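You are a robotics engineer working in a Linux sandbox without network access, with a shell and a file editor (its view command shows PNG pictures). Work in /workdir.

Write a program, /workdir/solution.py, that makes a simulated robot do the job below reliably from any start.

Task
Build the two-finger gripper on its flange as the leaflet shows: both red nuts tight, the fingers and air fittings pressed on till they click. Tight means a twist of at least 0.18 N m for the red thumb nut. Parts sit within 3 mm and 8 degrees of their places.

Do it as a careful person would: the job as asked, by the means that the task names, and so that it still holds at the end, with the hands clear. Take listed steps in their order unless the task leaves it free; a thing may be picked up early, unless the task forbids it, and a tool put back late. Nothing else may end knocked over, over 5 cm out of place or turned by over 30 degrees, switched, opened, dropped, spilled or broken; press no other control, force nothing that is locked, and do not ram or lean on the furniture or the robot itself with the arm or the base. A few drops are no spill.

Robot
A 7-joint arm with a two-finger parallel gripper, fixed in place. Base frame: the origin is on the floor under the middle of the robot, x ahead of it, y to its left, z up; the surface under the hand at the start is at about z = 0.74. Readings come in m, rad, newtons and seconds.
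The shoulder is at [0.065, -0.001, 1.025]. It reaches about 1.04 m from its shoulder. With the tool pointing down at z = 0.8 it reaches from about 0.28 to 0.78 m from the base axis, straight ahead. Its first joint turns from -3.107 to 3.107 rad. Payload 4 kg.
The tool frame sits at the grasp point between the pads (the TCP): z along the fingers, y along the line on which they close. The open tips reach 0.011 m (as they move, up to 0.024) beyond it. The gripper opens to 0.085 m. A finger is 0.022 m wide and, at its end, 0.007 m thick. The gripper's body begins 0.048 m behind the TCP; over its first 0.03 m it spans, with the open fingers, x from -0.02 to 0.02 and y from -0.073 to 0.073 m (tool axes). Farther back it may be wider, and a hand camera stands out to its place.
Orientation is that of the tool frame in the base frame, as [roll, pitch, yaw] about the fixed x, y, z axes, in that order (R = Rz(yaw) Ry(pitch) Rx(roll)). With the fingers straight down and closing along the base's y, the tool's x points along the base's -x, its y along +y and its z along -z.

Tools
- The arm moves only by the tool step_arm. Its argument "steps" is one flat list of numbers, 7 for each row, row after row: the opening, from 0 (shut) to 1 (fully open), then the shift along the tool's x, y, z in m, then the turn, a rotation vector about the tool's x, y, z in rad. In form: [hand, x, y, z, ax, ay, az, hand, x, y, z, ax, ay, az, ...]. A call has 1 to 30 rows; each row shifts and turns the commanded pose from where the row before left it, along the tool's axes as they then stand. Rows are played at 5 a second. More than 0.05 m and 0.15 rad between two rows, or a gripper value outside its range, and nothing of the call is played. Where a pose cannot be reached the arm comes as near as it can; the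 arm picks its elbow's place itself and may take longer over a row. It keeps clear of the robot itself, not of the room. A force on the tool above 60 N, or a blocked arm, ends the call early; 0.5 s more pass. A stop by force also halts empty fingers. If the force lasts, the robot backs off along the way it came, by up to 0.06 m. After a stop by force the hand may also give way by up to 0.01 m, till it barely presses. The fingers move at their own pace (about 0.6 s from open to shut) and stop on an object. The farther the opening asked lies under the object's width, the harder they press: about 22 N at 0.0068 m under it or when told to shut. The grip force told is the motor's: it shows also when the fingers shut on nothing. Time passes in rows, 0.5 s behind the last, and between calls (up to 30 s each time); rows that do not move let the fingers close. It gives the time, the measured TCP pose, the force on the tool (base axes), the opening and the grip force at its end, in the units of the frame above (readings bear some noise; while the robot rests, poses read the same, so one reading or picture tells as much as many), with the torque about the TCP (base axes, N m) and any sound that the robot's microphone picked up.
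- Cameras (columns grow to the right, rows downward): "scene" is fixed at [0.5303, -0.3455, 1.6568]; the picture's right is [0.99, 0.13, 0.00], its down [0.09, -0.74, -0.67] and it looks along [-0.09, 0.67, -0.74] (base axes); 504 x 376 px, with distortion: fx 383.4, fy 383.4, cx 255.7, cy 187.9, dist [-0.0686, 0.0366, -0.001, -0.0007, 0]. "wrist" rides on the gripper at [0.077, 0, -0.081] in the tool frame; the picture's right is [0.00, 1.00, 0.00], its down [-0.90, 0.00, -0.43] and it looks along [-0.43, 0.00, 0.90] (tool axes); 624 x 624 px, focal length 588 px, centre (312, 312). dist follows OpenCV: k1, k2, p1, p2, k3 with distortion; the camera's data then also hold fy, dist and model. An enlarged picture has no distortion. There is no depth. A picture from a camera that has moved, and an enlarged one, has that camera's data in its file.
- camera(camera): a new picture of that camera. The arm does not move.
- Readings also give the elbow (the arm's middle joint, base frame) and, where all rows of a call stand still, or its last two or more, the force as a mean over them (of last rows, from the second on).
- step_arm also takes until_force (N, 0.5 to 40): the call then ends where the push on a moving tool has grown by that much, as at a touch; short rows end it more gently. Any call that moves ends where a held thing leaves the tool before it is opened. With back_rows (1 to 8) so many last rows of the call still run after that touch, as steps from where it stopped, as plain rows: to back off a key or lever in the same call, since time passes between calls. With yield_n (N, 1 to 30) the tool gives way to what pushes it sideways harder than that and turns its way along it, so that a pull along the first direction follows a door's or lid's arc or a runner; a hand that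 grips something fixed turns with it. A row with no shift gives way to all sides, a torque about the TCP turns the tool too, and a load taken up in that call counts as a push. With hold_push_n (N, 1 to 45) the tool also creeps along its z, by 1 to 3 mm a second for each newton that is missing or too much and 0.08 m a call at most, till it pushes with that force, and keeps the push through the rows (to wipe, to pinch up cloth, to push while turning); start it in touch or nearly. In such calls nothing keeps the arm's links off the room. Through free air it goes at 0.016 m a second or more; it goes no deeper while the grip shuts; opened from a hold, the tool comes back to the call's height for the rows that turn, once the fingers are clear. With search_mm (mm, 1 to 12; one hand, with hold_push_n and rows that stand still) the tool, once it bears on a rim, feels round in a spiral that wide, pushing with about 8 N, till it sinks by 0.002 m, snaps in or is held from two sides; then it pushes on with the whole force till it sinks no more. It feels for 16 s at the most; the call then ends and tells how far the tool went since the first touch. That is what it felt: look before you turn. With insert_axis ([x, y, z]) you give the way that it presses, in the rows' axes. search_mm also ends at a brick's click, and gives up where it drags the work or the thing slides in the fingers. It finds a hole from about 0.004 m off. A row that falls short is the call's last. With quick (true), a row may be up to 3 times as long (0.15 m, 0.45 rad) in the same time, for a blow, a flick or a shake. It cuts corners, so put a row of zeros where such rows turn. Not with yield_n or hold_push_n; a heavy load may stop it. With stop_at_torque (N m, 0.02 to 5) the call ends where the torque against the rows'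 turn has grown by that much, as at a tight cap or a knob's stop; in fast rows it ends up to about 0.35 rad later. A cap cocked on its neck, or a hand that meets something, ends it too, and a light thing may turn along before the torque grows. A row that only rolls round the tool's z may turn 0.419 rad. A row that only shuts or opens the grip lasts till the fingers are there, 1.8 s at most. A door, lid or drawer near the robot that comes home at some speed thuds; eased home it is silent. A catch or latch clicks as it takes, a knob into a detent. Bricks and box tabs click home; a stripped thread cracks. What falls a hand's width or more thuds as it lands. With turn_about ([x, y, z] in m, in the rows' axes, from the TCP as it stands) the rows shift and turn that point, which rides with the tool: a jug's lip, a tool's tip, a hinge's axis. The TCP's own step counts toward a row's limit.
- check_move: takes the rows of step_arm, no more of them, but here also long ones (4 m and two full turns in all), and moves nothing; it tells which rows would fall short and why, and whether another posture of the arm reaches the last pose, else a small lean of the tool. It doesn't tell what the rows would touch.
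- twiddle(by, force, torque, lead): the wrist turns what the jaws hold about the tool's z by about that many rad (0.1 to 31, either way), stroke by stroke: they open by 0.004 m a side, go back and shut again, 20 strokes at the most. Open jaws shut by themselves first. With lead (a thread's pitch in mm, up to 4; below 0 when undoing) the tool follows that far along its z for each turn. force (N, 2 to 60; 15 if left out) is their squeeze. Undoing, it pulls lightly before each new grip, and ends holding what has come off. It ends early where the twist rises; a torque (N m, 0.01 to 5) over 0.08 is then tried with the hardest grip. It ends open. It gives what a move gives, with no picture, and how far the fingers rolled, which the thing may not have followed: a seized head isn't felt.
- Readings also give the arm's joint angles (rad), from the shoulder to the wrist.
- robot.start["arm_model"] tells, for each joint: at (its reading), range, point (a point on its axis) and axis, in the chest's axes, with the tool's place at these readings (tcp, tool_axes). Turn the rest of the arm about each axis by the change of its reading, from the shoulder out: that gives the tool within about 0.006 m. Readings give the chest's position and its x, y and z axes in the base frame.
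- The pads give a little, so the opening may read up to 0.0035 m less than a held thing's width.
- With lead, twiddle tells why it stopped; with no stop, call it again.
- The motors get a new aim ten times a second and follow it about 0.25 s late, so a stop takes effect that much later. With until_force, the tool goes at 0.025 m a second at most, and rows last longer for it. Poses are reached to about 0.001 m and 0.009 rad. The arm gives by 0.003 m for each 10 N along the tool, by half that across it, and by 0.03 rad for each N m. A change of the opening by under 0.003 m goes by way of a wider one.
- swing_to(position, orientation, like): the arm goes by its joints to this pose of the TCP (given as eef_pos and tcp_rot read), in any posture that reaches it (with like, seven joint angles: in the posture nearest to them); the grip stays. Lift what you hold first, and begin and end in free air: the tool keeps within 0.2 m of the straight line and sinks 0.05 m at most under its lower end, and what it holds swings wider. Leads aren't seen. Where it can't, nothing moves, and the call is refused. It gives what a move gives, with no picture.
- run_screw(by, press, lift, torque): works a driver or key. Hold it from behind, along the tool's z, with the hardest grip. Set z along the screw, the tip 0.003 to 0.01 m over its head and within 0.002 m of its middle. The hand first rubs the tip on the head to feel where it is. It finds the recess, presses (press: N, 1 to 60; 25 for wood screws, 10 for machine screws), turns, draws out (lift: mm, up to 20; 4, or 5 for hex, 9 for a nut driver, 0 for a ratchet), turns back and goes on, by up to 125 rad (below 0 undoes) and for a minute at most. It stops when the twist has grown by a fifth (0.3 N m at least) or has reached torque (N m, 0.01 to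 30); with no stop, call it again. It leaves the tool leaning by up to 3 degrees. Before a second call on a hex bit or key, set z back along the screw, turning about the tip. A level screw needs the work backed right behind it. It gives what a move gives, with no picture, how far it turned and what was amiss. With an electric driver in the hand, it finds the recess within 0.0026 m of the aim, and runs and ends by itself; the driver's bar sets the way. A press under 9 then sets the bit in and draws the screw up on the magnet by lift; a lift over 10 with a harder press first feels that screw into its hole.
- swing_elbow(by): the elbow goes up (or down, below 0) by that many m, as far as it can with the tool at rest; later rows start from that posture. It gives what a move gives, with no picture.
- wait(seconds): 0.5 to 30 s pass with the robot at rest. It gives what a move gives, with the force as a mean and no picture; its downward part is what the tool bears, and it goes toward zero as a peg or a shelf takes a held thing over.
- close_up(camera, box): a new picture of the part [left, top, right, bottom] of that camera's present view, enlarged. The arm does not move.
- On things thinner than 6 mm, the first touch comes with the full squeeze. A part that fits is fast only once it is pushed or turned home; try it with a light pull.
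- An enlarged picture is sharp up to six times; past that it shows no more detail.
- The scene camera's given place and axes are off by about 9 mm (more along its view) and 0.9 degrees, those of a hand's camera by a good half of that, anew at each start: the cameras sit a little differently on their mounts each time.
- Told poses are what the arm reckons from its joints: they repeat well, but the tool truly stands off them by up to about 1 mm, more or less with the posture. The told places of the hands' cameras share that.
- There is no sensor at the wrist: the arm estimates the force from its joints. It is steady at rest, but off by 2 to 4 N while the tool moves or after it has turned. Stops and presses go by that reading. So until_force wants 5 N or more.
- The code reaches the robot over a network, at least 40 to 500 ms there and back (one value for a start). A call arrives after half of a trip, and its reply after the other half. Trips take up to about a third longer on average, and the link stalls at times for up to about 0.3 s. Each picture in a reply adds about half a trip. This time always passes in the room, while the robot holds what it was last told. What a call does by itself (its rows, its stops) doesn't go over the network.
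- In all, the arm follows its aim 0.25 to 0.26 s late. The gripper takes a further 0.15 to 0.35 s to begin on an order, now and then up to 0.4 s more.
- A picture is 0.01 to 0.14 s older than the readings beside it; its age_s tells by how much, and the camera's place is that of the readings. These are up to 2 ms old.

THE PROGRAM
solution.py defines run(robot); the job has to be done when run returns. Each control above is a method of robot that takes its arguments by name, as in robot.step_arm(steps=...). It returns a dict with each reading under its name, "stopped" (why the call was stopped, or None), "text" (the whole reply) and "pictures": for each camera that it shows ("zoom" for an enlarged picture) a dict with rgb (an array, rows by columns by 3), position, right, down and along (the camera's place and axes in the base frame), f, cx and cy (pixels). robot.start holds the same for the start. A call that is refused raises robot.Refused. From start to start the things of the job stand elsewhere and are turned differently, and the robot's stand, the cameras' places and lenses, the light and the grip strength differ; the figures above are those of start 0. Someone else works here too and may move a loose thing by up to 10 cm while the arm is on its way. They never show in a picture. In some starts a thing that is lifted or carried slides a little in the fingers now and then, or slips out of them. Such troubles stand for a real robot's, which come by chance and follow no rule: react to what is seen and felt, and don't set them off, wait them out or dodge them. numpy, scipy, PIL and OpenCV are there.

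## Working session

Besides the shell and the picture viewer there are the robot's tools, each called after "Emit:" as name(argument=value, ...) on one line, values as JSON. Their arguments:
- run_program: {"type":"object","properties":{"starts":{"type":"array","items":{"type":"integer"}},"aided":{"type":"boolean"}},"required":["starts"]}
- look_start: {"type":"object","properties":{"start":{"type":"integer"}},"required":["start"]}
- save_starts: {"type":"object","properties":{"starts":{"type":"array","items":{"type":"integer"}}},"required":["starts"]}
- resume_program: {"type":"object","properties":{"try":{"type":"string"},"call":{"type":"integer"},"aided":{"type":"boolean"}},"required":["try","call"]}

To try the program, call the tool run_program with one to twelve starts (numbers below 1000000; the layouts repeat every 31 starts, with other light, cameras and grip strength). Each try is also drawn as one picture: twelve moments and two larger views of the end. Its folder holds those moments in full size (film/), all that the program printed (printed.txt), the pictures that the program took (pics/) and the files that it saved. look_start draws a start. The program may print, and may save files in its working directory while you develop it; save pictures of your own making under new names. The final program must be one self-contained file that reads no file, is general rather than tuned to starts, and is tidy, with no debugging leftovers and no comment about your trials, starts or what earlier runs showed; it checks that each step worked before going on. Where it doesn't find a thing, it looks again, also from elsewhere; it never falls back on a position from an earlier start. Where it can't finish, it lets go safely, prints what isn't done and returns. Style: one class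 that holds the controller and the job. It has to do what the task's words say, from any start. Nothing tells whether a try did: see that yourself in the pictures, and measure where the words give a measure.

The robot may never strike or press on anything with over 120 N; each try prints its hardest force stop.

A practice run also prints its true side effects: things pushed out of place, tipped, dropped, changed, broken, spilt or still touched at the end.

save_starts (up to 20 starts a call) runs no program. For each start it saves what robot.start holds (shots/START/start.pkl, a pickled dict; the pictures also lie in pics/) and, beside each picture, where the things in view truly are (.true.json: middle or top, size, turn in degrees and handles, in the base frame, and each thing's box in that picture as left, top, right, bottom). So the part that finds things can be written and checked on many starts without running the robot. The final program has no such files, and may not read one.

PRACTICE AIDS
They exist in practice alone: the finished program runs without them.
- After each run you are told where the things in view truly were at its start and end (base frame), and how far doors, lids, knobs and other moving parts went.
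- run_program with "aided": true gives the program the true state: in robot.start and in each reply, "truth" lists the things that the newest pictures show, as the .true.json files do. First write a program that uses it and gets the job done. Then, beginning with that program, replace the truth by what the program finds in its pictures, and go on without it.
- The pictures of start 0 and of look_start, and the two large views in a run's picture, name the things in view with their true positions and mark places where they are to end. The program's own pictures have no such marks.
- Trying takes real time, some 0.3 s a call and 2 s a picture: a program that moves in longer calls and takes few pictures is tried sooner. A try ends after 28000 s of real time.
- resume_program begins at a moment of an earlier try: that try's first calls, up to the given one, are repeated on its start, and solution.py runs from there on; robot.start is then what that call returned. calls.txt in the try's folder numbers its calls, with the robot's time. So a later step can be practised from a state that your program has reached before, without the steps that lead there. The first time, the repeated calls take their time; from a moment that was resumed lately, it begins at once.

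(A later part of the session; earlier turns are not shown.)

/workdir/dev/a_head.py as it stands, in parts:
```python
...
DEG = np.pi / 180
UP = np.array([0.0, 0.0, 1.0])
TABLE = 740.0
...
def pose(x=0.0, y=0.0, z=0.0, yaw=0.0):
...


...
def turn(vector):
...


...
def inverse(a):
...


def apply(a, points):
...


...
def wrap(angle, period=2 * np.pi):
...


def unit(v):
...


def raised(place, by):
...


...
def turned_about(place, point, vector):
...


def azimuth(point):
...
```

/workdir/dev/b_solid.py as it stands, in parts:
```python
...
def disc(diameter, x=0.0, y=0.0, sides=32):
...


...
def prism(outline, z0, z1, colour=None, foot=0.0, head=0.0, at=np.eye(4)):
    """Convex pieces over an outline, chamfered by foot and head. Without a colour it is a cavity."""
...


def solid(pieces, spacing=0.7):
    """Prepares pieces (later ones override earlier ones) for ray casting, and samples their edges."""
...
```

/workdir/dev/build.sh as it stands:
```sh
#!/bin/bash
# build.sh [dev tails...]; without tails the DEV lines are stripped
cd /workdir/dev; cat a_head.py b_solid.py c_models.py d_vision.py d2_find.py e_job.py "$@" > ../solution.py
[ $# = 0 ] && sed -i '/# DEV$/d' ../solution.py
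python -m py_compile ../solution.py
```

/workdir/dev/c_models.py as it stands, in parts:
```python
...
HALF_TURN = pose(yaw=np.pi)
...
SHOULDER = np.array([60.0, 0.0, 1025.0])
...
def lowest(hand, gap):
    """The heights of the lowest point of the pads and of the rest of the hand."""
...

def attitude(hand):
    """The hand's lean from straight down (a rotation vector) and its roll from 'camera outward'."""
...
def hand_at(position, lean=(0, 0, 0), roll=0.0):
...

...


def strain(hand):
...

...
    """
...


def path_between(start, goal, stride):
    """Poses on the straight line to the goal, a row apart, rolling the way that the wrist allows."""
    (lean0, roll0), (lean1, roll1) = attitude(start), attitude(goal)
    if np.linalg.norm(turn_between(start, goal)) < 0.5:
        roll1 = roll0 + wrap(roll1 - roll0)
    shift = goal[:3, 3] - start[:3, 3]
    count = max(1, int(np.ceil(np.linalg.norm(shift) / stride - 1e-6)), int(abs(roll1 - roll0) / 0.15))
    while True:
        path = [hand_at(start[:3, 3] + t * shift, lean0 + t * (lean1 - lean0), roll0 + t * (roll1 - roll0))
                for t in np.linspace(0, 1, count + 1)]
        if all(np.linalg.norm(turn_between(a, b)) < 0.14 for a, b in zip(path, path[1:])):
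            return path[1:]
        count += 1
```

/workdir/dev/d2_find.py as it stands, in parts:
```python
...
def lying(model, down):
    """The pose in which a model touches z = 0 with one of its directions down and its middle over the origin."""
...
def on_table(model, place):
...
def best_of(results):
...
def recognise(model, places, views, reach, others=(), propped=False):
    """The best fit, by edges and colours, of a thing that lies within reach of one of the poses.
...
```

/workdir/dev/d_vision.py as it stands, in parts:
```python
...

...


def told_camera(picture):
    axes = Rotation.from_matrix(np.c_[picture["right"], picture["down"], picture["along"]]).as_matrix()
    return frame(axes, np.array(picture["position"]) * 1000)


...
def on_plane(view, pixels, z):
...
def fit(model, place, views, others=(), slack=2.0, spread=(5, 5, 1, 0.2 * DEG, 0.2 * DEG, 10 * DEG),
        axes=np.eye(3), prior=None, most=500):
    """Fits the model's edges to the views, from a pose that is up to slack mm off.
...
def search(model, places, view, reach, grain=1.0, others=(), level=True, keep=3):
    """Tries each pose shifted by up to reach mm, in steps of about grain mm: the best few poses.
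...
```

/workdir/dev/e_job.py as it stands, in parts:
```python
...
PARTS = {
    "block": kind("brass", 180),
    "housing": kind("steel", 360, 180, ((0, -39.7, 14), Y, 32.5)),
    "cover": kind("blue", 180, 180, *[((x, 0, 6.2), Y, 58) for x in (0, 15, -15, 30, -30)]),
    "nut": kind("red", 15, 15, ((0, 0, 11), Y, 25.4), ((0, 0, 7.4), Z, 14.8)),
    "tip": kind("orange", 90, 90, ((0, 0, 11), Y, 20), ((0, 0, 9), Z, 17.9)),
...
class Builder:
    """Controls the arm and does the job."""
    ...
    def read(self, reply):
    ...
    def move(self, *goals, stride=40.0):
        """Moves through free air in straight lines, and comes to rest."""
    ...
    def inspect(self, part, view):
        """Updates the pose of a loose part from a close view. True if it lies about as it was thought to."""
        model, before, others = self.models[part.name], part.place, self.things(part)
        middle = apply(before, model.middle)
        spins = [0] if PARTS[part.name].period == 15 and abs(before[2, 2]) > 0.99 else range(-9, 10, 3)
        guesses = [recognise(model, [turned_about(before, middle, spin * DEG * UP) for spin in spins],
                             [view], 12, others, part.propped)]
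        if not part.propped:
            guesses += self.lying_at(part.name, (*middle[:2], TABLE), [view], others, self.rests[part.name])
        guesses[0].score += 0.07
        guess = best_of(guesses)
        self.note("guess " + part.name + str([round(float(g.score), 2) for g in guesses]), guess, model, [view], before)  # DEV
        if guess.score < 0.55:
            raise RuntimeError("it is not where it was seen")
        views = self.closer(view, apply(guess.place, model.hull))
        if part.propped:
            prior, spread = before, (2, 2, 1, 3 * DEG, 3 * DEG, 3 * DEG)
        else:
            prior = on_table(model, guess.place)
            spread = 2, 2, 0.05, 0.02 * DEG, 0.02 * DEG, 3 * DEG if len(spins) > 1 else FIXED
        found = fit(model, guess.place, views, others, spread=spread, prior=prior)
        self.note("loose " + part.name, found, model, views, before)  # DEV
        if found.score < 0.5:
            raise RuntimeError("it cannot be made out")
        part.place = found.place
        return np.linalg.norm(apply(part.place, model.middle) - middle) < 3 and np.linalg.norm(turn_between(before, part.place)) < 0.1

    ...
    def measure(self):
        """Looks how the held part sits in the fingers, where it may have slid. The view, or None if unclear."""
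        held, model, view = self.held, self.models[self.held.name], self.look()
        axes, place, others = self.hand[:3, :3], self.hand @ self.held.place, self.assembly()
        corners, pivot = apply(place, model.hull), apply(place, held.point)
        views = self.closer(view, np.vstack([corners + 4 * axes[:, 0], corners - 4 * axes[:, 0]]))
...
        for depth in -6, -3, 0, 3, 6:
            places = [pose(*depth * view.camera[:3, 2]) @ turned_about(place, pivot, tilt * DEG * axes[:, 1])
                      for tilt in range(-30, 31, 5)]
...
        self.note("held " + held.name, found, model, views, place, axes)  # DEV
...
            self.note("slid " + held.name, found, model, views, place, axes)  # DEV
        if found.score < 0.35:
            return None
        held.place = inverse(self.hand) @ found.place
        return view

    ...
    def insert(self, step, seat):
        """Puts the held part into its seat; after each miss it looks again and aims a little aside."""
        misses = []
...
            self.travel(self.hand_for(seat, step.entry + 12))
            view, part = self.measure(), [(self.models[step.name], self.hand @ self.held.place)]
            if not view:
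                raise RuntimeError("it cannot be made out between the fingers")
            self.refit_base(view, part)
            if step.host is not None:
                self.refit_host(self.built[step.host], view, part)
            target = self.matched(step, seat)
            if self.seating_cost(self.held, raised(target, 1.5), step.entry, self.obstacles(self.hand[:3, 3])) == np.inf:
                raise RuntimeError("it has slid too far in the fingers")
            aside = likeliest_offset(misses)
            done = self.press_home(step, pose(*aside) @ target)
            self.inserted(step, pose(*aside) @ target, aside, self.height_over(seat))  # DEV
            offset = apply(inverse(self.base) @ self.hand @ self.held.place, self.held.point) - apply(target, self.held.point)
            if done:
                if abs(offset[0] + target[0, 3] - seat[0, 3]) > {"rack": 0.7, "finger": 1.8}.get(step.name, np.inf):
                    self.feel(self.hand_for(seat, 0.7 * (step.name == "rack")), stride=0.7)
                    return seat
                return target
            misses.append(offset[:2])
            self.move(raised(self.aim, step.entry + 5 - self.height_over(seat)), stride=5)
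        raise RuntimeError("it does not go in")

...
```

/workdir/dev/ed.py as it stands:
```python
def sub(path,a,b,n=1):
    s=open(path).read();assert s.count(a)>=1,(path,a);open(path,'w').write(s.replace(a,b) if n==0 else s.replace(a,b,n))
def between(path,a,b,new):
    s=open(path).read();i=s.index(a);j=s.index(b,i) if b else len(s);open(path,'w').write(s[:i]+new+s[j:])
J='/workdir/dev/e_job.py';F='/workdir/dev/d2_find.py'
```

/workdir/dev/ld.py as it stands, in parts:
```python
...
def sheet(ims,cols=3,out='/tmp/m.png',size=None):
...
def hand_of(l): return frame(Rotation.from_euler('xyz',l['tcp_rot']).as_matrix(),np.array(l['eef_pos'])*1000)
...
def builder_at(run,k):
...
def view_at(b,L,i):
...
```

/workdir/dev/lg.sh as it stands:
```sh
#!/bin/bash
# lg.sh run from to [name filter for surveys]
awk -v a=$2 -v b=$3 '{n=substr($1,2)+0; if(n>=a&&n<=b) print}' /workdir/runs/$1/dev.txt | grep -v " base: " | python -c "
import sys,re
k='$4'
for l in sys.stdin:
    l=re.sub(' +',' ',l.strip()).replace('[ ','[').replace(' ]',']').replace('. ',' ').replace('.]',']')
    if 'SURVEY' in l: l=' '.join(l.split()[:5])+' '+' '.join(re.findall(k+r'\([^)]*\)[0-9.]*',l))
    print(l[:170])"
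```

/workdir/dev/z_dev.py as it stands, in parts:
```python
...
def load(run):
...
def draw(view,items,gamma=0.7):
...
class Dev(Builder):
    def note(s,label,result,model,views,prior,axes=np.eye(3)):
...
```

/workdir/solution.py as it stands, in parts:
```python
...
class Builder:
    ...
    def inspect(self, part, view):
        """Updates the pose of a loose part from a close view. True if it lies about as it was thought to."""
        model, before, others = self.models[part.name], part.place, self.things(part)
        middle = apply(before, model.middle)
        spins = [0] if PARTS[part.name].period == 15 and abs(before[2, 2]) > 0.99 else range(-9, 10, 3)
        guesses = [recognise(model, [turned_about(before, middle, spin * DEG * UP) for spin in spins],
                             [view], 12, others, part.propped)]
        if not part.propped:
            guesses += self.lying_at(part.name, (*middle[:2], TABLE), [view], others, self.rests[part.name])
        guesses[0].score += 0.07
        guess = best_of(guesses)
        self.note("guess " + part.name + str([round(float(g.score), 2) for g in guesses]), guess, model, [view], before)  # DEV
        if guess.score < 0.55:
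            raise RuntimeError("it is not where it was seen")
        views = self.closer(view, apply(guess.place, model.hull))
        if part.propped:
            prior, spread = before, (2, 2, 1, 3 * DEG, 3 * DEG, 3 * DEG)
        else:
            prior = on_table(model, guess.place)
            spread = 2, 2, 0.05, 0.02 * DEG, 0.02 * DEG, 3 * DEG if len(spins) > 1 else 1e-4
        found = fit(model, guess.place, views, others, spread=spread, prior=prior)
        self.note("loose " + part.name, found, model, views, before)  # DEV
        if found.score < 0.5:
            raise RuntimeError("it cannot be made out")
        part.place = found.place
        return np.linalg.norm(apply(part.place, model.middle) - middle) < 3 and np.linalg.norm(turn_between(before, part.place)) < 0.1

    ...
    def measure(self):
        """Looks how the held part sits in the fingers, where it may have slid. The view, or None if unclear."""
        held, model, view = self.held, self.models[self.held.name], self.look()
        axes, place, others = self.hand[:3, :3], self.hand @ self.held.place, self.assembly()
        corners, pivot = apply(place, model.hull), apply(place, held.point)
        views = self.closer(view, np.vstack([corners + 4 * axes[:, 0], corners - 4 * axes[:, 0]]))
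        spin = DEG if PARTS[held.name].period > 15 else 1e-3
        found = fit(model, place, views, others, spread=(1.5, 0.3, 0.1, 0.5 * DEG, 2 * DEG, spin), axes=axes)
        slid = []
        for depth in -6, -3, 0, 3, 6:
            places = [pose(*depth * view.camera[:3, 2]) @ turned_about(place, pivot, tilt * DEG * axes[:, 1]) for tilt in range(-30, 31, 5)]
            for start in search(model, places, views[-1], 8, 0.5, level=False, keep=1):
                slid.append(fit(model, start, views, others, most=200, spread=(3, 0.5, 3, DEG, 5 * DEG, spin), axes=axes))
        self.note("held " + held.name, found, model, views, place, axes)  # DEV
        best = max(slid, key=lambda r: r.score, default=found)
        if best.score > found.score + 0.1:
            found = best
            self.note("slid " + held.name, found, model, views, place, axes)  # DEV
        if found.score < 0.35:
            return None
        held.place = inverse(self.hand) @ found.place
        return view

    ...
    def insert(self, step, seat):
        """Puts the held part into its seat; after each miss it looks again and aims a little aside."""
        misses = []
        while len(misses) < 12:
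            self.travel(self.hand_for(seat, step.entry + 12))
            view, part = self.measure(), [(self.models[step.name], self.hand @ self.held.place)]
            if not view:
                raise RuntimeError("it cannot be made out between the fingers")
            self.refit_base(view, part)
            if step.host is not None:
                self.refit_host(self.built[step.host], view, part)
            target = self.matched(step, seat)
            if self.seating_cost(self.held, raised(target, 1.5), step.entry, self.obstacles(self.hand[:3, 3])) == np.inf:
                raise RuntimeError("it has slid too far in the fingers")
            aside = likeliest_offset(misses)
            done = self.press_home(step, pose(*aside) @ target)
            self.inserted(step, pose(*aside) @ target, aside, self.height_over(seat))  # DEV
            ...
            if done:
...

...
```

```bash
cd /workdir/dev; python - <<'E'
from ed import *
between(J,"        spin = DEG if PARTS[held.name].period > 15 else 1e-3\n","        if found.score < 0.35:",'''        unmoved = fit(model, place, views, others, spread=(1.5, FIXED, 0.1, FIXED, 2 * DEG, FIXED), axes=axes)
        slid = [unmoved]
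        for depth in -6, -3, 0, 3, 6:
            places = [pose(*depth * view.camera[:3, 2]) @ turned_about(place, pivot, tilt * DEG * axes[:, 1])
                      for tilt in range(-30, 31, 5)]
            slid += [fit(model, start, views, others, most=200, spread=(3, 0.5, 3, FIXED, 5 * DEG, FIXED), axes=axes)
                     for start in search(model, places, views[-1], 8, 0.5, level=False, keep=1)]
        spread = 1.5, 0.3, 0.1, 0.5 * DEG, 2 * DEG, DEG if PARTS[held.name].period > 15 else FIXED
        found, slid = (fit(model, rough.place, views, others, 0.2, spread, axes) for rough in (unmoved, best_of(slid)))
        self.note("held " + held.name, found, model, views, place, axes)  # DEV
        if slid.score > found.score + 0.1:
            found = slid
            self.note("slid " + held.name, found, model, views, place, axes)  # DEV
''')
sub('/workdir/dev/d_vision.py',"def told_camera","FIXED = 3e-5  # the spread of a coordinate that a fit may not change\n\n\ndef told_camera")
sub(J,"while len(misses) < 12:","while len(misses) < 7:")
sub(J,"3 * DEG if len(spins) > 1 else 1e-4","3 * DEG if len(spins) > 1 else FIXED")
between('/workdir/dev/c_models.py',"def strain(hand):","def path_between",'''def wrist_of(hand):
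    """Where the wrist is, as seen from the shoulder."""
    return apply(hand, (0, 0, -310)) - SHOULDER


def strain(hand):
    """Zero where the arm takes the pose with ease; it grows past the limits of its reach and its joints.

    The wrist always stays bent downwards, since it could flip over on its way through straight.
    """
    wrist = wrist_of(hand)
    stretch, level, roll = np.linalg.norm(wrist), np.hypot(*wrist[:2]), attitude(hand)[1] / DEG
    slope = np.arctan2(level, wrist[2]) + np.arccos(np.clip((stretch ** 2 + 314 ** 2 - 421 ** 2) / (628 * stretch), -1, 1))
    bent = inverse(pose(yaw=azimuth(wrist)) @ turn((0, slope, 0))) @ hand
    twist = wrap(np.arctan2(bent[2, 1], bent[2, 0]) - roll * DEG) / DEG + roll
    return max(0, stretch - 726, 260 - level, azimuth(wrist) / DEG - 105, max(roll, twist) - 175, -135 - min(roll, twist),
               np.arccos(bent[2, 2]) / DEG - 105, 8 - np.arcsin(bent[0, 2]) / DEG)


''')
E
cat > t15.py <<'E'
exec(open('/workdir/dev/ld.py').read())
def post(hand):
    wrist = wrist_of(hand)
    stretch, level, roll = np.linalg.norm(wrist), np.hypot(*wrist[:2]), attitude(hand)[1] / DEG
    slope = np.arctan2(level, wrist[2]) + np.arccos(np.clip((stretch ** 2 + 314 ** 2 - 421 ** 2) / (628 * stretch), -1, 1))
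    bent = inverse(pose(yaw=azimuth(wrist)) @ turn((0, slope, 0))) @ hand
    return np.round(np.degrees([azimuth(wrist),np.arctan2(bent[1,2],bent[0,2]),np.arccos(bent[2,2]),np.arctan2(bent[2,1],bent[2,0]),np.arcsin(bent[0,2])])),round(roll),round(strain(hand))
for run in ['023_start7','023_start2','022_start0']:
    L=pickle.load(open(f'/workdir/runs/{run}/log.pkl','rb'));last=np.zeros(7);c=0
    for i,(n,kw,r) in enumerate(L):
        if n=='step_arm' and 'joint angles' in r:
            j=np.degrees(r['joint angles'])
            if abs(j[2])<25 and np.abs(j-last).max()>40 and c<16: c+=1;last=j;print(run,i,np.round(j).astype(int),*post(hand_of(r)))
E
python t15.py | tr -s ' '
```

```text
023_start7 2 [ 38 25 -8 84 3 72 134] [ 43. 0. 72. 137. 72.] 141 0
023_start7 4 [52 21 3 89 1 45 -5] [50. -3. 45. -7. 45.] 0 0
023_start7 67 [ 46 63 -13 43 12 75 -19] [ 50. 0. 75. -14. 75.] -11 0
023_start7 75 [ 61 44 10 95 36 9 -56] [ 56. -60. 13. -77. 6.] -12 2
023_start7 81 [ 39 28 -23 81 19 49 -19] [53. -3. 48. -7. 48.] 0 0
023_start7 183 [ 38 45 -15 83 13 53 -102] [ 47. 0. 52. -92. 52.] -88 0
023_start7 211 [ 58 36 -19 112 59 17 -62] [ 72. -21. 10. -28. 9.] 0 0
023_start2 29 [ 20 -3 -24 116 1 46 -7] [ 46. -4. 47. -10. 46.] 0 0
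023_start2 48 [ 58 53 -17 65 15 64 -37] [ 66. -0. 63. -28. 63.] -23 0
023_start2 65 [ 24 28 -18 120 15 34 -15] [38. 0. 33. -0. 33.] 5 0
023_start2 84 [ 33 53 -22 65 19 65 5] [43. 0. 63. 16. 63.] 20 0
023_start2 92 [ 43 39 4 94 -3 47 -83] [ 41. 0. 47. -86. 47.] -82 0
023_start2 178 [ 48 53 -19 72 18 50 -8] [58. 2. 49. 5. 48.] 7 0
023_start2 198 [ 50 1 -23 114 8 41 -15] [ 73. -7. 40. -15. 40.] 0 0
023_start2 236 [ 54 56 -12 58 11 68 -4] [59. -0. 67. 1. 67.] 6 0
023_start2 244 [ 44 41 -16 104 14 0 -5] [54. 93. 9. 96. -0.] 6 8
023_start2 250 [ 39 19 -14 92 11 45 -13] [49. -3. 44. -7. 44.] 0 0
023_start2 286 [ 56 14 9 137 10 4 -17] [ 49. -39. 5. -47. 4.] 0 4
023_start2 334 [ 48 2 -23 110 5 53 -13] [ 71. -3. 53. -12. 53.] 0 0
023_start2 352 [ 40 12 6 136 11 8 -17] [ 36. -20. 9. -26. 8.] 0 4
023_start2 390 [43 19 0 92 3 44 -7] [43. -3. 44. -7. 44.] 0 0
023_start2 421 [ 35 8 5 138 3 14 -8] [ 30. -8. 14. -13. 14.] 0 25
023_start2 449 [ 59 19 -10 93 10 44 -14] [ 67. -5. 44. -10. 44.] 0 0
022_start0 2 [ 76 17 6 77 -2 86 109] [ 72. 0. 86. 108. 86.] 115 0
022_start0 33 [ 5 13 -18 101 8 42 -9] [20. -1. 41. -3. 41.] 0 0
022_start0 39 [ 9 47 -13 45 12 64 -6] [14. -0. 64. -1. 64.] 0 0
022_start0 45 [ 32 30 -11 108 22 19 -24] [40. -5. 18. -9. 18.] 1 0
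022_start0 48 [ 63 67 -10 34 9 80 -50] [ 66. -0. 80. -47. 80.] -42 0
022_start0 66 [ 34 37 -14 100 12 45 -11] [43. -0. 44. -1. 44.] 4 0
022_start0 115 [ 46 46 8 80 -7 55 -81] [ 42. -0. 54. -87. 54.] -83 0
022_start0 128 [ 40 61 -14 47 13 73 6] [46. -0. 72. 11. 72.] 15 0
022_start0 149 [ 63 36 -19 102 16 45 -18] [76. -0. 43. -4. 43.] 4 0
022_start0 169 [ 28 71 12 32 8 53 -40] [ 25. -21. 54. -45. 49.] -28 0
022_start0 197 [28 50 -9 72 9 59 -9] [33. -1. 58. -4. 58.] 0 0
022_start0 240 [ 48 29 11 111 -8 41 -64] [ 41. -0. 41. -73. 41.] -67 0
022_start0 248 [32 47 -9 73 8 61 3] [37. 0. 60. 8. 60.] 11 0
022_start0 261 [ 31 30 -12 108 25 20 -27] [ 40. -7. 18. -10. 18.] 0 0
022_start0 294 [ 28 47 -18 71 14 65 -1] [37. -0. 64. 8. 64.] 11 0
022_start0 348 [ 32 37 -5 97 4 46 -44] [ 35. -0. 46. -40. 46.] -37 0
```

```bash
cd /workdir; grep -h " loose " runs/02[23]*/dev.txt | awk '{k=$3; a[k]=a[k]" "$5} END{for(k in a) print k, a[k]}' | cut -c1-400; echo; dev/lg.sh 023_start1 1425 1445; dev/lg.sh 023_start1 1505 1525; dev/lg.sh 023_start1 1575 1615 dowel; ls runs/023_start2 | grep -i "^o.*nut" | tr '\n' ' '
```

```text
rack:  0.90 0.89 0.95 0.88 0.90 0.88 0.90 0.87 0.39 0.43 0.36 0.38 0.46 0.42 0.40 0.39 0.35 0.46 0.79 0.83 0.89 0.87 0.83 0.83 0.49 0.83 0.87 0.89 0.64 0.87 0.65 0.54 0.80 0.89 0.61 0.60 0.90 0.88 0.97 0.92 0.88 0.89 0.90
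fitting:  0.90 0.92 0.95 0.96 0.91 0.91 0.88
housing:  0.93 0.96 0.92 0.92 0.87 0.91 0.93 0.92
cover:  0.93 0.95 0.95 0.92 0.95
nut:  0.77 0.77 0.78 0.78 0.76 0.77 0.77 0.77 0.66 0.64 0.74 0.72 0.72 0.73 0.74 0.74
finger:  0.86 0.86 0.92 0.88 0.83 0.80
pinion:  0.84 0.87 0.82 0.84 0.81 0.83 0.83 0.85 0.84 0.88 0.95
tip:  1.00 1.00 1.00 1.00 1.00 1.00
sensor:  0.71 0.78 0.71
dowel:  0.94 0.95 0.98 0.88 0.95 0.96 0.96 0.95 0.77 0.82 0.84 0.84 0.83 0.86 0.84 0.82 0.84 0.86 0.83 0.82 0.68 0.85 0.76 0.85 0.82 0.80 0.83 0.79 0.84 0.80 0.86 0.74 0.80 0.79 0.80 0.82 0.80 0.77 0.80 0.74 0.72 0.79 0.79 0.77 0.70 0.92 0.80 0.89 0.83 0.83 0.78 0.89 0.79 0.87 0.83 0.88 0.84 0.69 0.85 0.75 0.71 0.80 0.78 0.84 0.79 0.74 0.76 0.77 0.77 0.78 0.76 0.85 0.78 0.83 0.88 0.76 0.74 0.65 0.

#1427 PLAN dowel t 2794.9 at [393 510 745] up 0.00 cost 12.2/51.5 gap 20 pt (0, 0, 15.5) lean 30/60 roll 137/34 PARK
#1430 guess dowel[0.91, 0.57, 0.84]: score 0.91 n 204 d [2.26 -4 -2.85] [-0 0 0.5]
#1431 loose dowel: score 0.78 n 596 d [-0.96 -4.28 -0.06] [-0 0 0.6]
#1431 PLAN dowel t 2801.2 at [392 506 745] up 0.00 cost 12.2/51.5 gap 20 pt (0, 0, 15.5) lean 30/60 roll 138/34 PARK
#1433 guess dowel[0.91, 0.63, 0.85]: score 0.91 n 212 d [3.37 0.53 -2.86] [-0 0 -0.1]
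#1434 loose dowel: score 0.83 n 612 d [0.36 0.19 0.02] [-0 0 0.1]
#1437 t 2812.5 heard None stop stopped in row 1: the held thing left the tool; the commanded pose is now the measured one gap 0.0 at [367 505 770] F [1.8, -0.6, 1.4]
#1437 RECOVER
#1511 SURVEY 7 cpu 8 (114,446)0.95 (612,291)0.98 (511,427)0.96 (438,181)0.96 (450,64)0.99 (592,99)0.97 (295,495)0.82 (227,308)0.79 (94,404)0.74 (371,137)0.82 (504,127)0.8
#1511 PLAN dowel t 2947.5 at [403 516 745] up -0.00 cost 12.3/32.4 gap 20 pt (0, 0, 15.5) lean 30/60 roll 152/18 PARK
#1514 guess dowel[0.89, 0.53, 0.85]: score 0.89 n 209 d [1.94 0.91 -3.19] [-0 0 2.6]
#1515 loose dowel: score 0.76 n 596 d [-1.08 -0.24 -0.07] [-0 0 2.9]
#1518 RECOVER
#1590 SURVEY 9 cpu 9 dowel(508,136 up-0.0)0.96
#1590 PLAN dowel t 3102.7 at [508 136 745] up -0.00 cost 1.2/2.0 gap 29.5 pt (0, 0, 9.8) lean 0/0 roll -36/-78 PARK
#1593 guess dowel[0.07, 0.0, 0.81]: score 0.81 n 68 d [3.97 -1.45 -0.76] [-0.1 0 0.2]
#1594 loose dowel: score 0.65 n 234 d [4.45 -1.44 -0.02] [-0.1 0 0.5]
#1594 PLAN dowel t 3117.1 at [512 134 745] up 0.00 cost 1.2/1.9 gap 29.5 pt (0, 0, 9.8) lean 0/0 roll -35/-78 PARK
#1596 guess dowel[0.88, 0.18, 0.83]: score 0.88 n 72 d [-0.58 0.53 -1.7] [-0 -0 0.3]
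#1597 loose dowel: score 0.67 n 276 d [0.34 0.22 0.01] [-0 -0 -0]
#1601 picked gap 20.0 force 28.9
#1605 held dowel: score 0.49 n 384 d [0.66 -0.4 -0.06] [0.1 -0.1 -0]
#1609 PLAN dowel t 3146.5 at [504 266 745] up 0.00 cost 22.7/43.0 gap 20 pt (0, 0, 15.5) lean 60/30 roll 7/72 PARK
#1612 guess dowel[0.52, 0.0, 0.47]: score 0.52 n 177 d [-1.98 2.35 1.48] [-0 0 -0]
#1612 RECOVER
o1003_propped_nut.jpg o1007_loose_nut.jpg o1015_held_nut.jpg o1056_guess_nut.jpg o1098_propped_nut.jpg o1102_loose_nut.jpg o1110_held_nut.jpg o1156_propped_nut.jpg o1160_loose_nut.jpg o1168_held_nut.jpg o1225_propped_nut.jpg o1229_loose_nut.jpg o1237_held_nut.jpg o1284_propped_nut.jpg o1288_loose_nut.jpg o1296_held_nut.jpg o774_loose_nut.jpg o782_held_nut.jpg o793_built_nut.jpg o797_loose_nut.jpg o841_loose_nut.jpg o849_held_nut.jpg o849_slid_nut.jpg o854_held_nut.jpg o892_loose_nut.jpg o900_held_nut.jpg o900_slid_nut.jpg o945_propped_nut.jpg o949_loose_nut.jpg o957_held_nut.jpg 
```

```bash
cd /workdir; python dev/jt.py 023_start1 1432 1438;  python dev/jt.py 023_start1 1513 1519; python - <<'E'
import pickle
L=pickle.load(open('/workdir/runs/023_start1/log.pkl','rb'))
for i in (1435,1436,1437,1516,1517): print(i,L[i][2]['text'][:500],'\n')
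E
```

```text
1432 step_ 3 [366 503 827] lean 31 roll 137 [ 58  49 -26  89  64  57  74] g85  
1435 step_ 4 [367 503 797] lean 30 roll 138 [ 59  52 -25  89  66  54  71] g20  
1436 step_ 8 [367 504 766] lean 30 roll 138 [ 60  55 -23  89  69  52  68] g20  
1437 step_ 1 [367 505 770] lean 30 roll 137 [ 60  55 -23  89  68  53  69] g0  stopped in row 1: the held thing left the tool; th
1438 step_ 1 [367 505 770] lean 30 roll 137 [ 60  55 -23  89  68  53  68] g6  
1513 step_ 26 [379 507 828] lean 30 roll 152 [ 49  49 -36  94  76  53  80] g85  
1516 step_ 4 [378 506 796] lean 30 roll 155 [ 49  52 -34  96  81  49  77] g20  
1517 step_ 8 [379 506 767] lean 31 roll 155 [ 50  55 -33  97  86  49  72] g20  
1518 step_ 1 [379 507 770] lean 31 roll 155 [ 50  55 -33  97  85  49  72] g0  
1519 step_ 1 [379 505 768] lean 31 roll 155 [ 50  55 -33  97  86  48  72] g6  
1435 t: 2808.2
eef_pos: [0.367, 0.5028, 0.7967]
tcp_rot: [-3.028, 0.517, -2.906]
ft_force: [-9.8, 1.1, 2.1]
mean force: [-9.52, 0.62, 1.85]
ft_torque: [0.18, -1.07, -0.31]
finger_gap: 0.02
finger_force: 0.0
joint angles: [1.025, 0.911, -0.431, 1.557, 1.154, 0.948, 1.244]
elbow: [0.237, 0.28, 1.2851]
joints allow a turn about the tool's z of: [5.934, -1.92]
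chest position: [0.0, -0.0001, 1.0249]
chest axes: [[1.0, 0.0, 0.0], [0.0, 1.0, 0.0], [0.0, 0.0, 1.0]] 

1436 t: 2810.7
eef_pos: [0.3673, 0.5037, 0.7663]
tcp_rot: [-3.028, 0.517, -2.906]
ft_force: [1.8, 0.1, 1.5]
ft_torque: [-0.18, 0.31, -0.03]
finger_gap: 0.02
finger_force: 0.0
joint angles: [1.042, 0.962, -0.403, 1.56, 1.196, 0.909, 1.189]
elbow: [0.239, 0.294, 1.2669]
joints allow a turn about the tool's z of: [5.934, -1.92]
chest position: [0.0, -0.0001, 1.0249]
chest axes: [[1.0, 0.0, 0.0], [0.0, 1.0, 0.0], [0.0, 0.0, 1.0]] 

1437 t: 2812.5
eef_pos: [0.3668, 0.5049, 0.77]
tcp_rot: [-3.026, 0.517, -2.915]
ft_force: [1.8, -0.6, 1.4]
mean force: [1.19, -0.42, 1.5]
ft_torque: [0.01, 0.19, -0.07]
finger_gap: 0.0
finger_force: 22.5
joint angles: [1.044, 0.96, -0.407, 1.55, 1.183, 0.922, 1.196]
elbow: [0.2382, 0.2941, 1.268]
joints allow a turn about the tool's z of: [5.934, -1.92]
chest position: [0.0, -0.0001, 1.0249]
chest axes: [[1.0, 0.0, 0.0], [0.0, 1.0, 0.0], [0.0, 0.0, 1.0]]
stopped in row 1: the held thing left the tool 

1516 t: 2966.2
eef_pos: [0.3781, 0.5063, 0.7965]
tcp_rot: [-3.028, 0.517, -2.616]
ft_force: [-10.0, 1.0, 3.5]
mean force: [-10.31, 0.45, 2.71]
ft_torque: [0.22, -0.89, -0.38]
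finger_gap: 0.0203
finger_force: 0.1
joint angles: [0.857, 0.906, -0.593, 1.682, 1.407, 0.86, 1.349]
elbow: [0.2801, 0.2452, 1.2869]
joints allow a turn about the tool's z of: [6.283, -1.745]
chest position: [0.0, -0.0001, 1.0249]
chest axes: [[1.0, 0.0, 0.0], [0.0, 1.0, 0.0], [0.0, 0.0, 1.0]] 

1517 t: 2968.7
eef_pos: [0.3789, 0.5062, 0.7673]
tcp_rot: [-3.025, 0.525, -2.611]
ft_force: [-2.5, -0.9, -0.1]
ft_torque: [0.15, -0.38, -0.03]
finger_gap: 0.0203
finger_force: 0.1
joint angles: [0.869, 0.963, -0.574, 1.693, 1.494, 0.848, 1.265]
elbow: [0.2871, 0.258, 1.2681]
joints allow a turn about the tool's z of: [6.283, -1.745]
chest position: [0.0, -0.0001, 1.0249]
chest axes: [[1.0, 0.0, 0.0], [0.0, 1.0, 0.0], [0.0, 0.0, 1.0]] 
```

```bash
cd /workdir/dev; grep -h "PLAN dowel\|picked" ../runs/023_start2/dev.txt | sed -n 1,200p | grep -A1 "PLAN dowel" | cut -c1-150 | head -30; cat > z_exp6.py <<'E'
def run(robot):
    np.set_printoptions(suppress=True,linewidth=200,legacy='1.25')
    b=Builder(robot);spot=np.array([383.,517,740]);out=unit(spot*[1,1,0])
    for gap in 20,:
        b.gap=gap
        for lean in 0,15,30,45,60:
            h=pose(*spot)@turn(-lean*DEG*out)@hand_at(spot,roll=-90*DEG)@np.eye(4);h[:3,3]=spot
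            if h[2,0]<0: h=h@HALF_TURN
            h=raised(h,TABLE-lowest(h,gap)[0])
            print(lean,strain(h),np.round(lowest(h,gap),1),attitude(h)[1]/DEG)
            b.move(raised(h,100));b.move(raised(h,8),stride=20);f0=np.array(b.reply['ft_force'])
            for k in range(13):
                b.move(raised(h,5-k),stride=1);f=np.array(b.reply['ft_force'])
                print('   ',5-k,round(lowest(b.hand,b.width)[0]-TABLE,2),f-f0,np.round(np.degrees(b.reply['joint angles'])))
                if f[2]-f0[2]>9: break
            b.move(raised(h,100))
E
./build.sh z_exp6.py
```

```text
#619 PLAN dowel t 1061.2 at [212. 453. 740.] up 1.00 cost 0.1/15.3 gap 20 pt (0, 0, 15.5) lean 0/0 roll 6/-5 
#627 picked gap 10.0 force 36.9
#638 PLAN dowel t 1090.9 at [306. 245. 740.] up 1.00 cost 0.1/15.4 gap 20 pt (0, 0, 15.5) lean 0/0 roll 1/16 
#646 picked gap 10.0 force 37.0
#683 PLAN dowel t 1150.8 at [310. 200. 745.] up -0.00 cost 1.5/1.9 gap 29.5 pt (0, 0, 9.8) lean 0/0 roll -90/-89 PARK
#691 picked gap 19.6 force 37.0
#699 PLAN dowel t 1184.0 at [504. 403. 745.] up 0.00 cost 1.4/2.3 gap 29.5 pt (0, 0, 9.8) lean 0/0 roll -89/-103 PARK
#706 picked gap 19.6 force 37.2
#714 PLAN dowel t 1206.7 at [393. 505. 745.] up 0.00 cost 12.4/32.8 gap 20 pt (0, 0, 15.5) lean 30/60 roll 168/98 PARK
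#720 PLAN dowel t 1219.3 at [397. 499. 745.] up 0.00 cost 12.4/32.8 gap 20 pt (0, 0, 15.5) lean 30/60 roll 169/98 PARK
#727 picked gap 9.6 force 36.4
#735 PLAN dowel t 1244.5 at [496. 397. 740.] up 1.00 cost 0.0/15.3 gap 20 pt (0, 0, 15.5) lean 0/0 roll 6/16 
#743 picked gap 10.0 force 36.5
```

Emit:
run_program(starts=[15])

```text
start 15: the program crashed; ended at 15 s after 4 calls; force stops 0; side effects: gr housing is still touched; picture: runs/024_start15/film.png
truly, at the start (base frame, m): gripper housing middle [0.414, 0.57, 0.749], turned 47.0 degrees; brass pinion middle [0.512, 0.165, 0.746], turned 87.0 degrees; gripper cover middle [0.847, 0.263, 0.744], turned 123.0 degrees; toothed rack middle [0.428, 0.47, 0.755], turned 28.0 degrees; dowel pin middle [0.167, 0.535, 0.75], turned -16.0 degrees; finger tip middle [0.41, 0.255, 0.749], turned -33.0 degrees; toothed rack middle [0.559, 0.499, 0.755], turned -7.0 degrees; dowel pin middle [0.387, 0.42, 0.75], turned -76.0 degrees; finger tip middle [0.713, 0.342, 0.749], turned 149.0 degrees; jaw sensor middle [0.186, 0.439, 0.757], turned 62.0 degrees; snap-on finger middle [0.658, 0.354, 0.764], turned 123.0 degrees; red thumb nut middle [0.722, 0.053, 0.747], turned 76.0 degrees; air fitting middle [0.288, 0.495, 0.754], turned 38.0 degrees; snap-on finger middle [0.422, 0.178, 0.764], turned -131.0 degrees; red thumb nut middle [0.594, 0.236, 0.747], turned 70.0 degrees; air fitting middle [0.279, 0.347, 0.754], turned 166.0 degrees
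truly, at the end (base frame, m): gripper housing middle [0.414, 0.57, 0.749], turned 47.0 degrees; brass pinion middle [0.512, 0.165, 0.746], turned 87.0 degrees; gripper cover middle [0.847, 0.263, 0.744], turned 123.0 degrees; toothed rack middle [0.428, 0.47, 0.755], turned 28.0 degrees; dowel pin middle [0.167, 0.535, 0.75], turned -16.0 degrees; finger tip middle [0.41, 0.255, 0.749], turned -33.0 degrees; dowel pin middle [0.387, 0.42, 0.75], turned -76.0 degrees; finger tip middle [0.713, 0.342, 0.749], turned 149.0 degrees; jaw sensor middle [0.186, 0.439, 0.757], turned 62.0 degrees; snap-on finger middle [0.658, 0.354, 0.764], turned 123.0 degrees; red thumb nut middle [0.722, 0.053, 0.747], turned 76.0 degrees; air fitting middle [0.288, 0.495, 0.754], turned 38.0 degrees; snap-on finger middle [0.422, 0.178, 0.764], turned -131.0 degrees; red thumb nut middle [0.594, 0.236, 0.747], turned 70.0 degrees; air fitting middle [0.279, 0.347, 0.754], turned 166.0 degrees; parts block middle [0.256, 0.447, 0.747], turned -45.0 degrees
0 0 [740.  812.3] -89.99999999999997
Traceback (most recent call last):
  File "solution.py", line 1537, in run
    b.move(raised(h,5-k),stride=1);f=np.array(b.reply['ft_force'])
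    ~~~~~~^^^^^^^^^^^^^^^^^^^^^^^^
  File "solution.py", line 879, in move
    raise RuntimeError("the arm fell short of a pose")
RuntimeError: the arm fell short of a pose
```

```bash
cd /workdir/dev; sed -i 's/\[383.,517,740\]/[600.,90,740]/; s/turn(-lean\*DEG\*out)/turn(lean*DEG*out)/' z_exp6.py; ./build.sh z_exp6.py; python - <<'E'
exec(open('/workdir/dev/ld.py').read())
spot=np.array([600.,90,740]);out=unit(spot*[1,1,0])
for lean in 0,30,60:
    h=pose(*spot)@turn(lean*DEG*out)@hand_at(spot,roll=-90*DEG);h[:3,3]=spot
    print(h[:3,0],h[:3,2],wrist_of(h),strain(h),strain(h@HALF_TURN))
E
```

```text
[ 0.15 -0.99  0.  ] [ 0.  0. -1.] [540.  90.  25.] 0 0
[ 0.13 -0.86 -0.5 ] [-0.07  0.49 -0.87] [562.99 -63.29 -16.53] 0 0
[ 0.07 -0.49 -0.87] [-0.13  0.86 -0.5 ] [ 579.82 -175.5  -130.  ] 0 0
```

Emit:
run_program(starts=[15])

```text
start 15: the program ran to its end; ended at 108 s after 57 calls; force stops 0; side effects: none; picture: runs/025_start15/film.png
truly, at the start (base frame, m): gripper housing middle [0.414, 0.57, 0.749], turned 47.0 degrees; brass pinion middle [0.512, 0.165, 0.746], turned 87.0 degrees; gripper cover middle [0.847, 0.263, 0.744], turned 123.0 degrees; toothed rack middle [0.428, 0.47, 0.755], turned 28.0 degrees; dowel pin middle [0.167, 0.535, 0.75], turned -16.0 degrees; finger tip middle [0.41, 0.255, 0.749], turned -33.0 degrees; toothed rack middle [0.559, 0.499, 0.755], turned -7.0 degrees; dowel pin middle [0.387, 0.42, 0.75], turned -76.0 degrees; finger tip middle [0.713, 0.342, 0.749], turned 149.0 degrees; jaw sensor middle [0.186, 0.439, 0.757], turned 62.0 degrees; snap-on finger middle [0.658, 0.354, 0.764], turned 123.0 degrees; red thumb nut middle [0.722, 0.053, 0.747], turned 76.0 degrees; air fitting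 middle [0.288, 0.495, 0.754], turned 38.0 degrees; snap-on finger middle [0.422, 0.178, 0.764], turned -131.0 degrees; red thumb nut middle [0.594, 0.236, 0.747], turned 70.0 degrees; air fitting middle [0.279, 0.347, 0.754], turned 166.0 degrees
truly, at the end (base frame, m): gripper housing middle [0.414, 0.57, 0.749], turned 47.0 degrees; brass pinion middle [0.512, 0.165, 0.746], turned 87.0 degrees; gripper cover middle [0.847, 0.263, 0.744], turned 123.0 degrees; toothed rack middle [0.428, 0.47, 0.755], turned 28.0 degrees; dowel pin middle [0.167, 0.535, 0.75], turned -16.0 degrees; finger tip middle [0.41, 0.255, 0.749], turned -33.0 degrees; toothed rack middle [0.559, 0.499, 0.755], turned -7.0 degrees; dowel pin middle [0.387, 0.42, 0.75], turned -76.0 degrees; finger tip middle [0.713, 0.342, 0.749], turned 149.0 degrees; jaw sensor middle [0.186, 0.439, 0.757], turned 62.0 degrees; snap-on finger middle [0.658, 0.354, 0.764], turned 123.0 degrees; red thumb nut middle [0.722, 0.053, 0.747], turned 76.0 degrees; air fitting middle [0.288, 0.495, 0.754], turned 38.0 degrees; snap-on finger middle [0.422, 0.178, 0.764], turned -131.0 degrees; red thumb nut middle [0.594, 0.236, 0.747], turned 70.0 degrees; air fitting middle [0.279, 0.347, 0.754], turned 166.0 degrees
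    0 -0.23 [-0.9  0.7 -0.6] [ 11.  50.   3.  85.  -3.  45. -88.]
    -1 -0.52 [-1.7  1.2  1.3] [ 11.  50.   3.  84.  -3.  46. -89.]
    -2 -0.62 [-1.2  1.5  3.3] [ 11.  50.   3.  85.  -4.  45. -88.]
    -3 -0.61 [-1.   1.5  6.2] [ 11.  50.   3.  84.  -3.  46. -88.]
    -4 -0.62 [-2.3  2.3 11.5] [ 11.  50.   3.  84.  -3.  46. -88.]
15 0 [740.  806.4] 90.00000000000003
    5 4.78 [ 0.  -0.7  0.8] [-23.  61. -47.  82.  32.  52.  73.]
    4 3.83 [ 0.  -1.   0.7] [-23.  62. -47.  82.  32.  53.  73.]
    3 3.78 [-0.6 -1.   0.3] [-23.  61. -47.  82.  32.  52.  72.]
    2 1.08 [-1.3 -0.9 -0.1] [-23.  61. -47.  82.  32.  52.  72.]
    1 1.59 [-1.7 -2.   0.3] [-23.  62. -47.  82.  32.  52.  73.]
    0 0.79 [-2.6 -1.1  3.4] [-23.  62. -47.  82.  32.  52.  73.]
    -1 0.8 [-1.1 -0.7  5.5] [-23.  62. -47.  82.  32.  52.  73.]
    -2 0.78 [-1.7 -1.1  9.2] [-23.  62. -47.  82.  32.  52.  73.]
30 0 [740.  796.3] 90.00000000000003
    5 4.74 [ 1.  -0.8 -0.8] [-32.  69. -55.  78.  25.  55.  85.]
    4 4.02 [ 0.7 -1.5 -1.1] [-32.  69. -54.  79.  25.  55.  85.]
    3 2.94 [ 0.9 -1.5 -1.5] [-32.  69. -54.  79.  25.  54.  85.]
    2 2.04 [ 1.2 -1.6 -0.8] [-32.  69. -54.  79.  25.  54.  85.]
    1 1.57 [ 0.3 -1.7  1.7] [-32.  70. -54.  79.  25.  54.  85.]
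    0 1.5 [ 0.1 -2.   3.5] [-32.  69. -54.  78.  25.  55.  85.]
    -1 1.55 [-0.2 -2.2  7. ] [-32.  69. -54.  79.  25.  54.  85.]
    -2 1.46 [-1.3 -4.4 12.3] [-32.  70. -54.  79.  25.  54.  85.]
45 0 [740.  782.7] 90.00000000000003
    5 5.28 [ 0.8 -0.3  0.4] [-38.  79. -60.  73.  19.  60.  95.]
    4 4.29 [ 0.4  0.6 -0.9] [-38.  79. -60.  73.  19.  60.  96.]
    3 3.36 [-0.2 -1.6 -1.4] [-38.  79. -60.  74.  19.  60.  95.]
    2 2.09 [-0.4 -1.8  1.3] [-38.  79. -60.  74.  19.  60.  96.]
    1 2.12 [-2.3 -1.2  3.8] [-38.  79. -60.  73.  19.  60.  96.]
    0 2.13 [-0.7 -0.4  4.7] [-38.  79. -60.  73.  19.  60.  96.]
    -1 2.01 [-2.5 -0.2  9.7] [-39.  79. -60.  74.  19.  59.  95.]
60 0 [740. 759.] 90.00000000000003
    5 5.69 [-0.8  1.   0.4] [-42.  90. -65.  66.  14.  68. 104.]
    4 3.49 [-0.5  1.1  0.9] [-42.  90. -65.  66.  14.  68. 104.]
    3 2.86 [-0.3  1.7  0.4] [-42.  90. -65.  66.  14.  68. 104.]
    2 1.86 [-0.4  1.3 -0.2] [-42.  90. -65.  66.  14.  68. 104.]
    1 1.88 [-0.8  1.5  2.2] [-42.  90. -65.  66.  14.  67. 104.]
    0 1.89 [-2.4  1.3  5.6] [-41.  90. -65.  65.  14.  69. 104.]
    -1 1.94 [-2.7  0.6  8.8] [-41.  90. -65.  65.  14.  69. 104.]
    -2 1.92 [-1.4 -0.1 14.8] [-42.  90. -65.  65.  14.  68. 104.]
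```

```bash
cd /workdir/dev; cat > t16.py <<'E'
exec(open('/workdir/dev/ld.py').read())
b,L=builder_at('023_start2',8)
V=[view_at(b,L,j) for j in (840,841)]
print([l for l in open('/workdir/runs/023_start2/dev.txt') if l.startswith(('#83','#84'))])
def nut(d,h,D=25.45,H=14.8,bore=6.7): return solid(prism(disc(d),0,h,'red')+prism(disc(D),h,H,'red')+prism(disc(bore),0,H))
m=nut(12,5);spot=on_plane(V[1],V[1].centre*0+311,TABLE+7)
r=recognise(m,[pose(*spot[:2],TABLE)@lying(m,UP)],V[:1],15);print(r.score,r.place[:3,3])
for d in 11,11.5,12,12.5,13,14:
  for h in 4,5,6:
    m=nut(d,h);f=fit(m,on_table(m,r.place),V,spread=(2,2,.05,1e-4,1e-4,1e-4));print(d,h,round(f.score,3),end=' | ')
  print()
m=nut(12,5);f=fit(m,on_table(m,r.place),V,spread=(2,2,.05,1e-4,1e-4,1e-4))
V2=[view_at(b,L,j) for j in (773,774)]
spot=on_plane(V2[1],V2[1].centre*0+311,TABLE+7);r=recognise(m,[pose(*spot[:2],TABLE)],V2[:1],15);g=fit(m,on_table(m,r.place),V2,spread=(2,2,.05,1e-4,1e-4,1e-4));print(g.score)
sheet([draw(V[1],[(m,f.place)]),draw(V2[1],[(m,g.place)])],2,size=620)
E
python t16.py
```

```text
['#837 SURVEY 1 cpu 5 block(150,411)0.95 nut(535,183)0.94 tip(362,165)0.99 tip(551,338)0.98 sensor(112,523)0.88 fitting(179,439)0.76 fitting(438,444)0.74 finger(610,113)0.9 finger(263,287)0.82\n', '#837 PLAN nut t 1564.0 at [535. 183. 740.] up 1.00 cost 0.1/0.1 gap 35.4 pt (0, 0, 11) lean 0/0 roll 4/-2 \n', '#840 guess nut[0.93, 0.87, 0.73, 0.65, 0.44]: score 0.93 n 138 d [ 0.23  0.05 -4.02] [ 0.  -0.   0.2]\n', '#841 loose nut: score 0.66 n 492 d [ 1.75  0.68 -0.04] [ 0.  -0.   0.2]\n', '#845 picked gap 25.6 force 36.6\n', '#849 held nut: score 0.48 n 500 d [1.44 0.08 0.09] [-0.   2.3 -0. ]\n', '#849 slid nut: score 0.71 n 370 d [-1.86 -0.01  3.98] [ 0.3 -0.8  0. ]\n', '#849 base: score 0.96 n 470 d [-0.02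 -0.13  0.1 ] [ 0.1 -0.  -0. ]\n', '#849 RECOVER\n']
0.8515669390083985 [534.73 182.91 754.94]
11 4 0.657 | 11 5 0.625 | 11 6 0.59 | 
11.5 4 0.675 | 11.5 5 0.713 | 11.5 6 0.668 | 
12 4 0.729 | 12 5 0.706 | 12 6 0.641 | 
12.5 4 0.662 | 12.5 5 0.623 | 12.5 6 0.591 | 
13 4 0.609 | 13 5 0.59 | 13 6 0.54 | 
14 4 0.558 | 14 5 0.516 | 14 6 0.475 | 
0.7679434660098848
```

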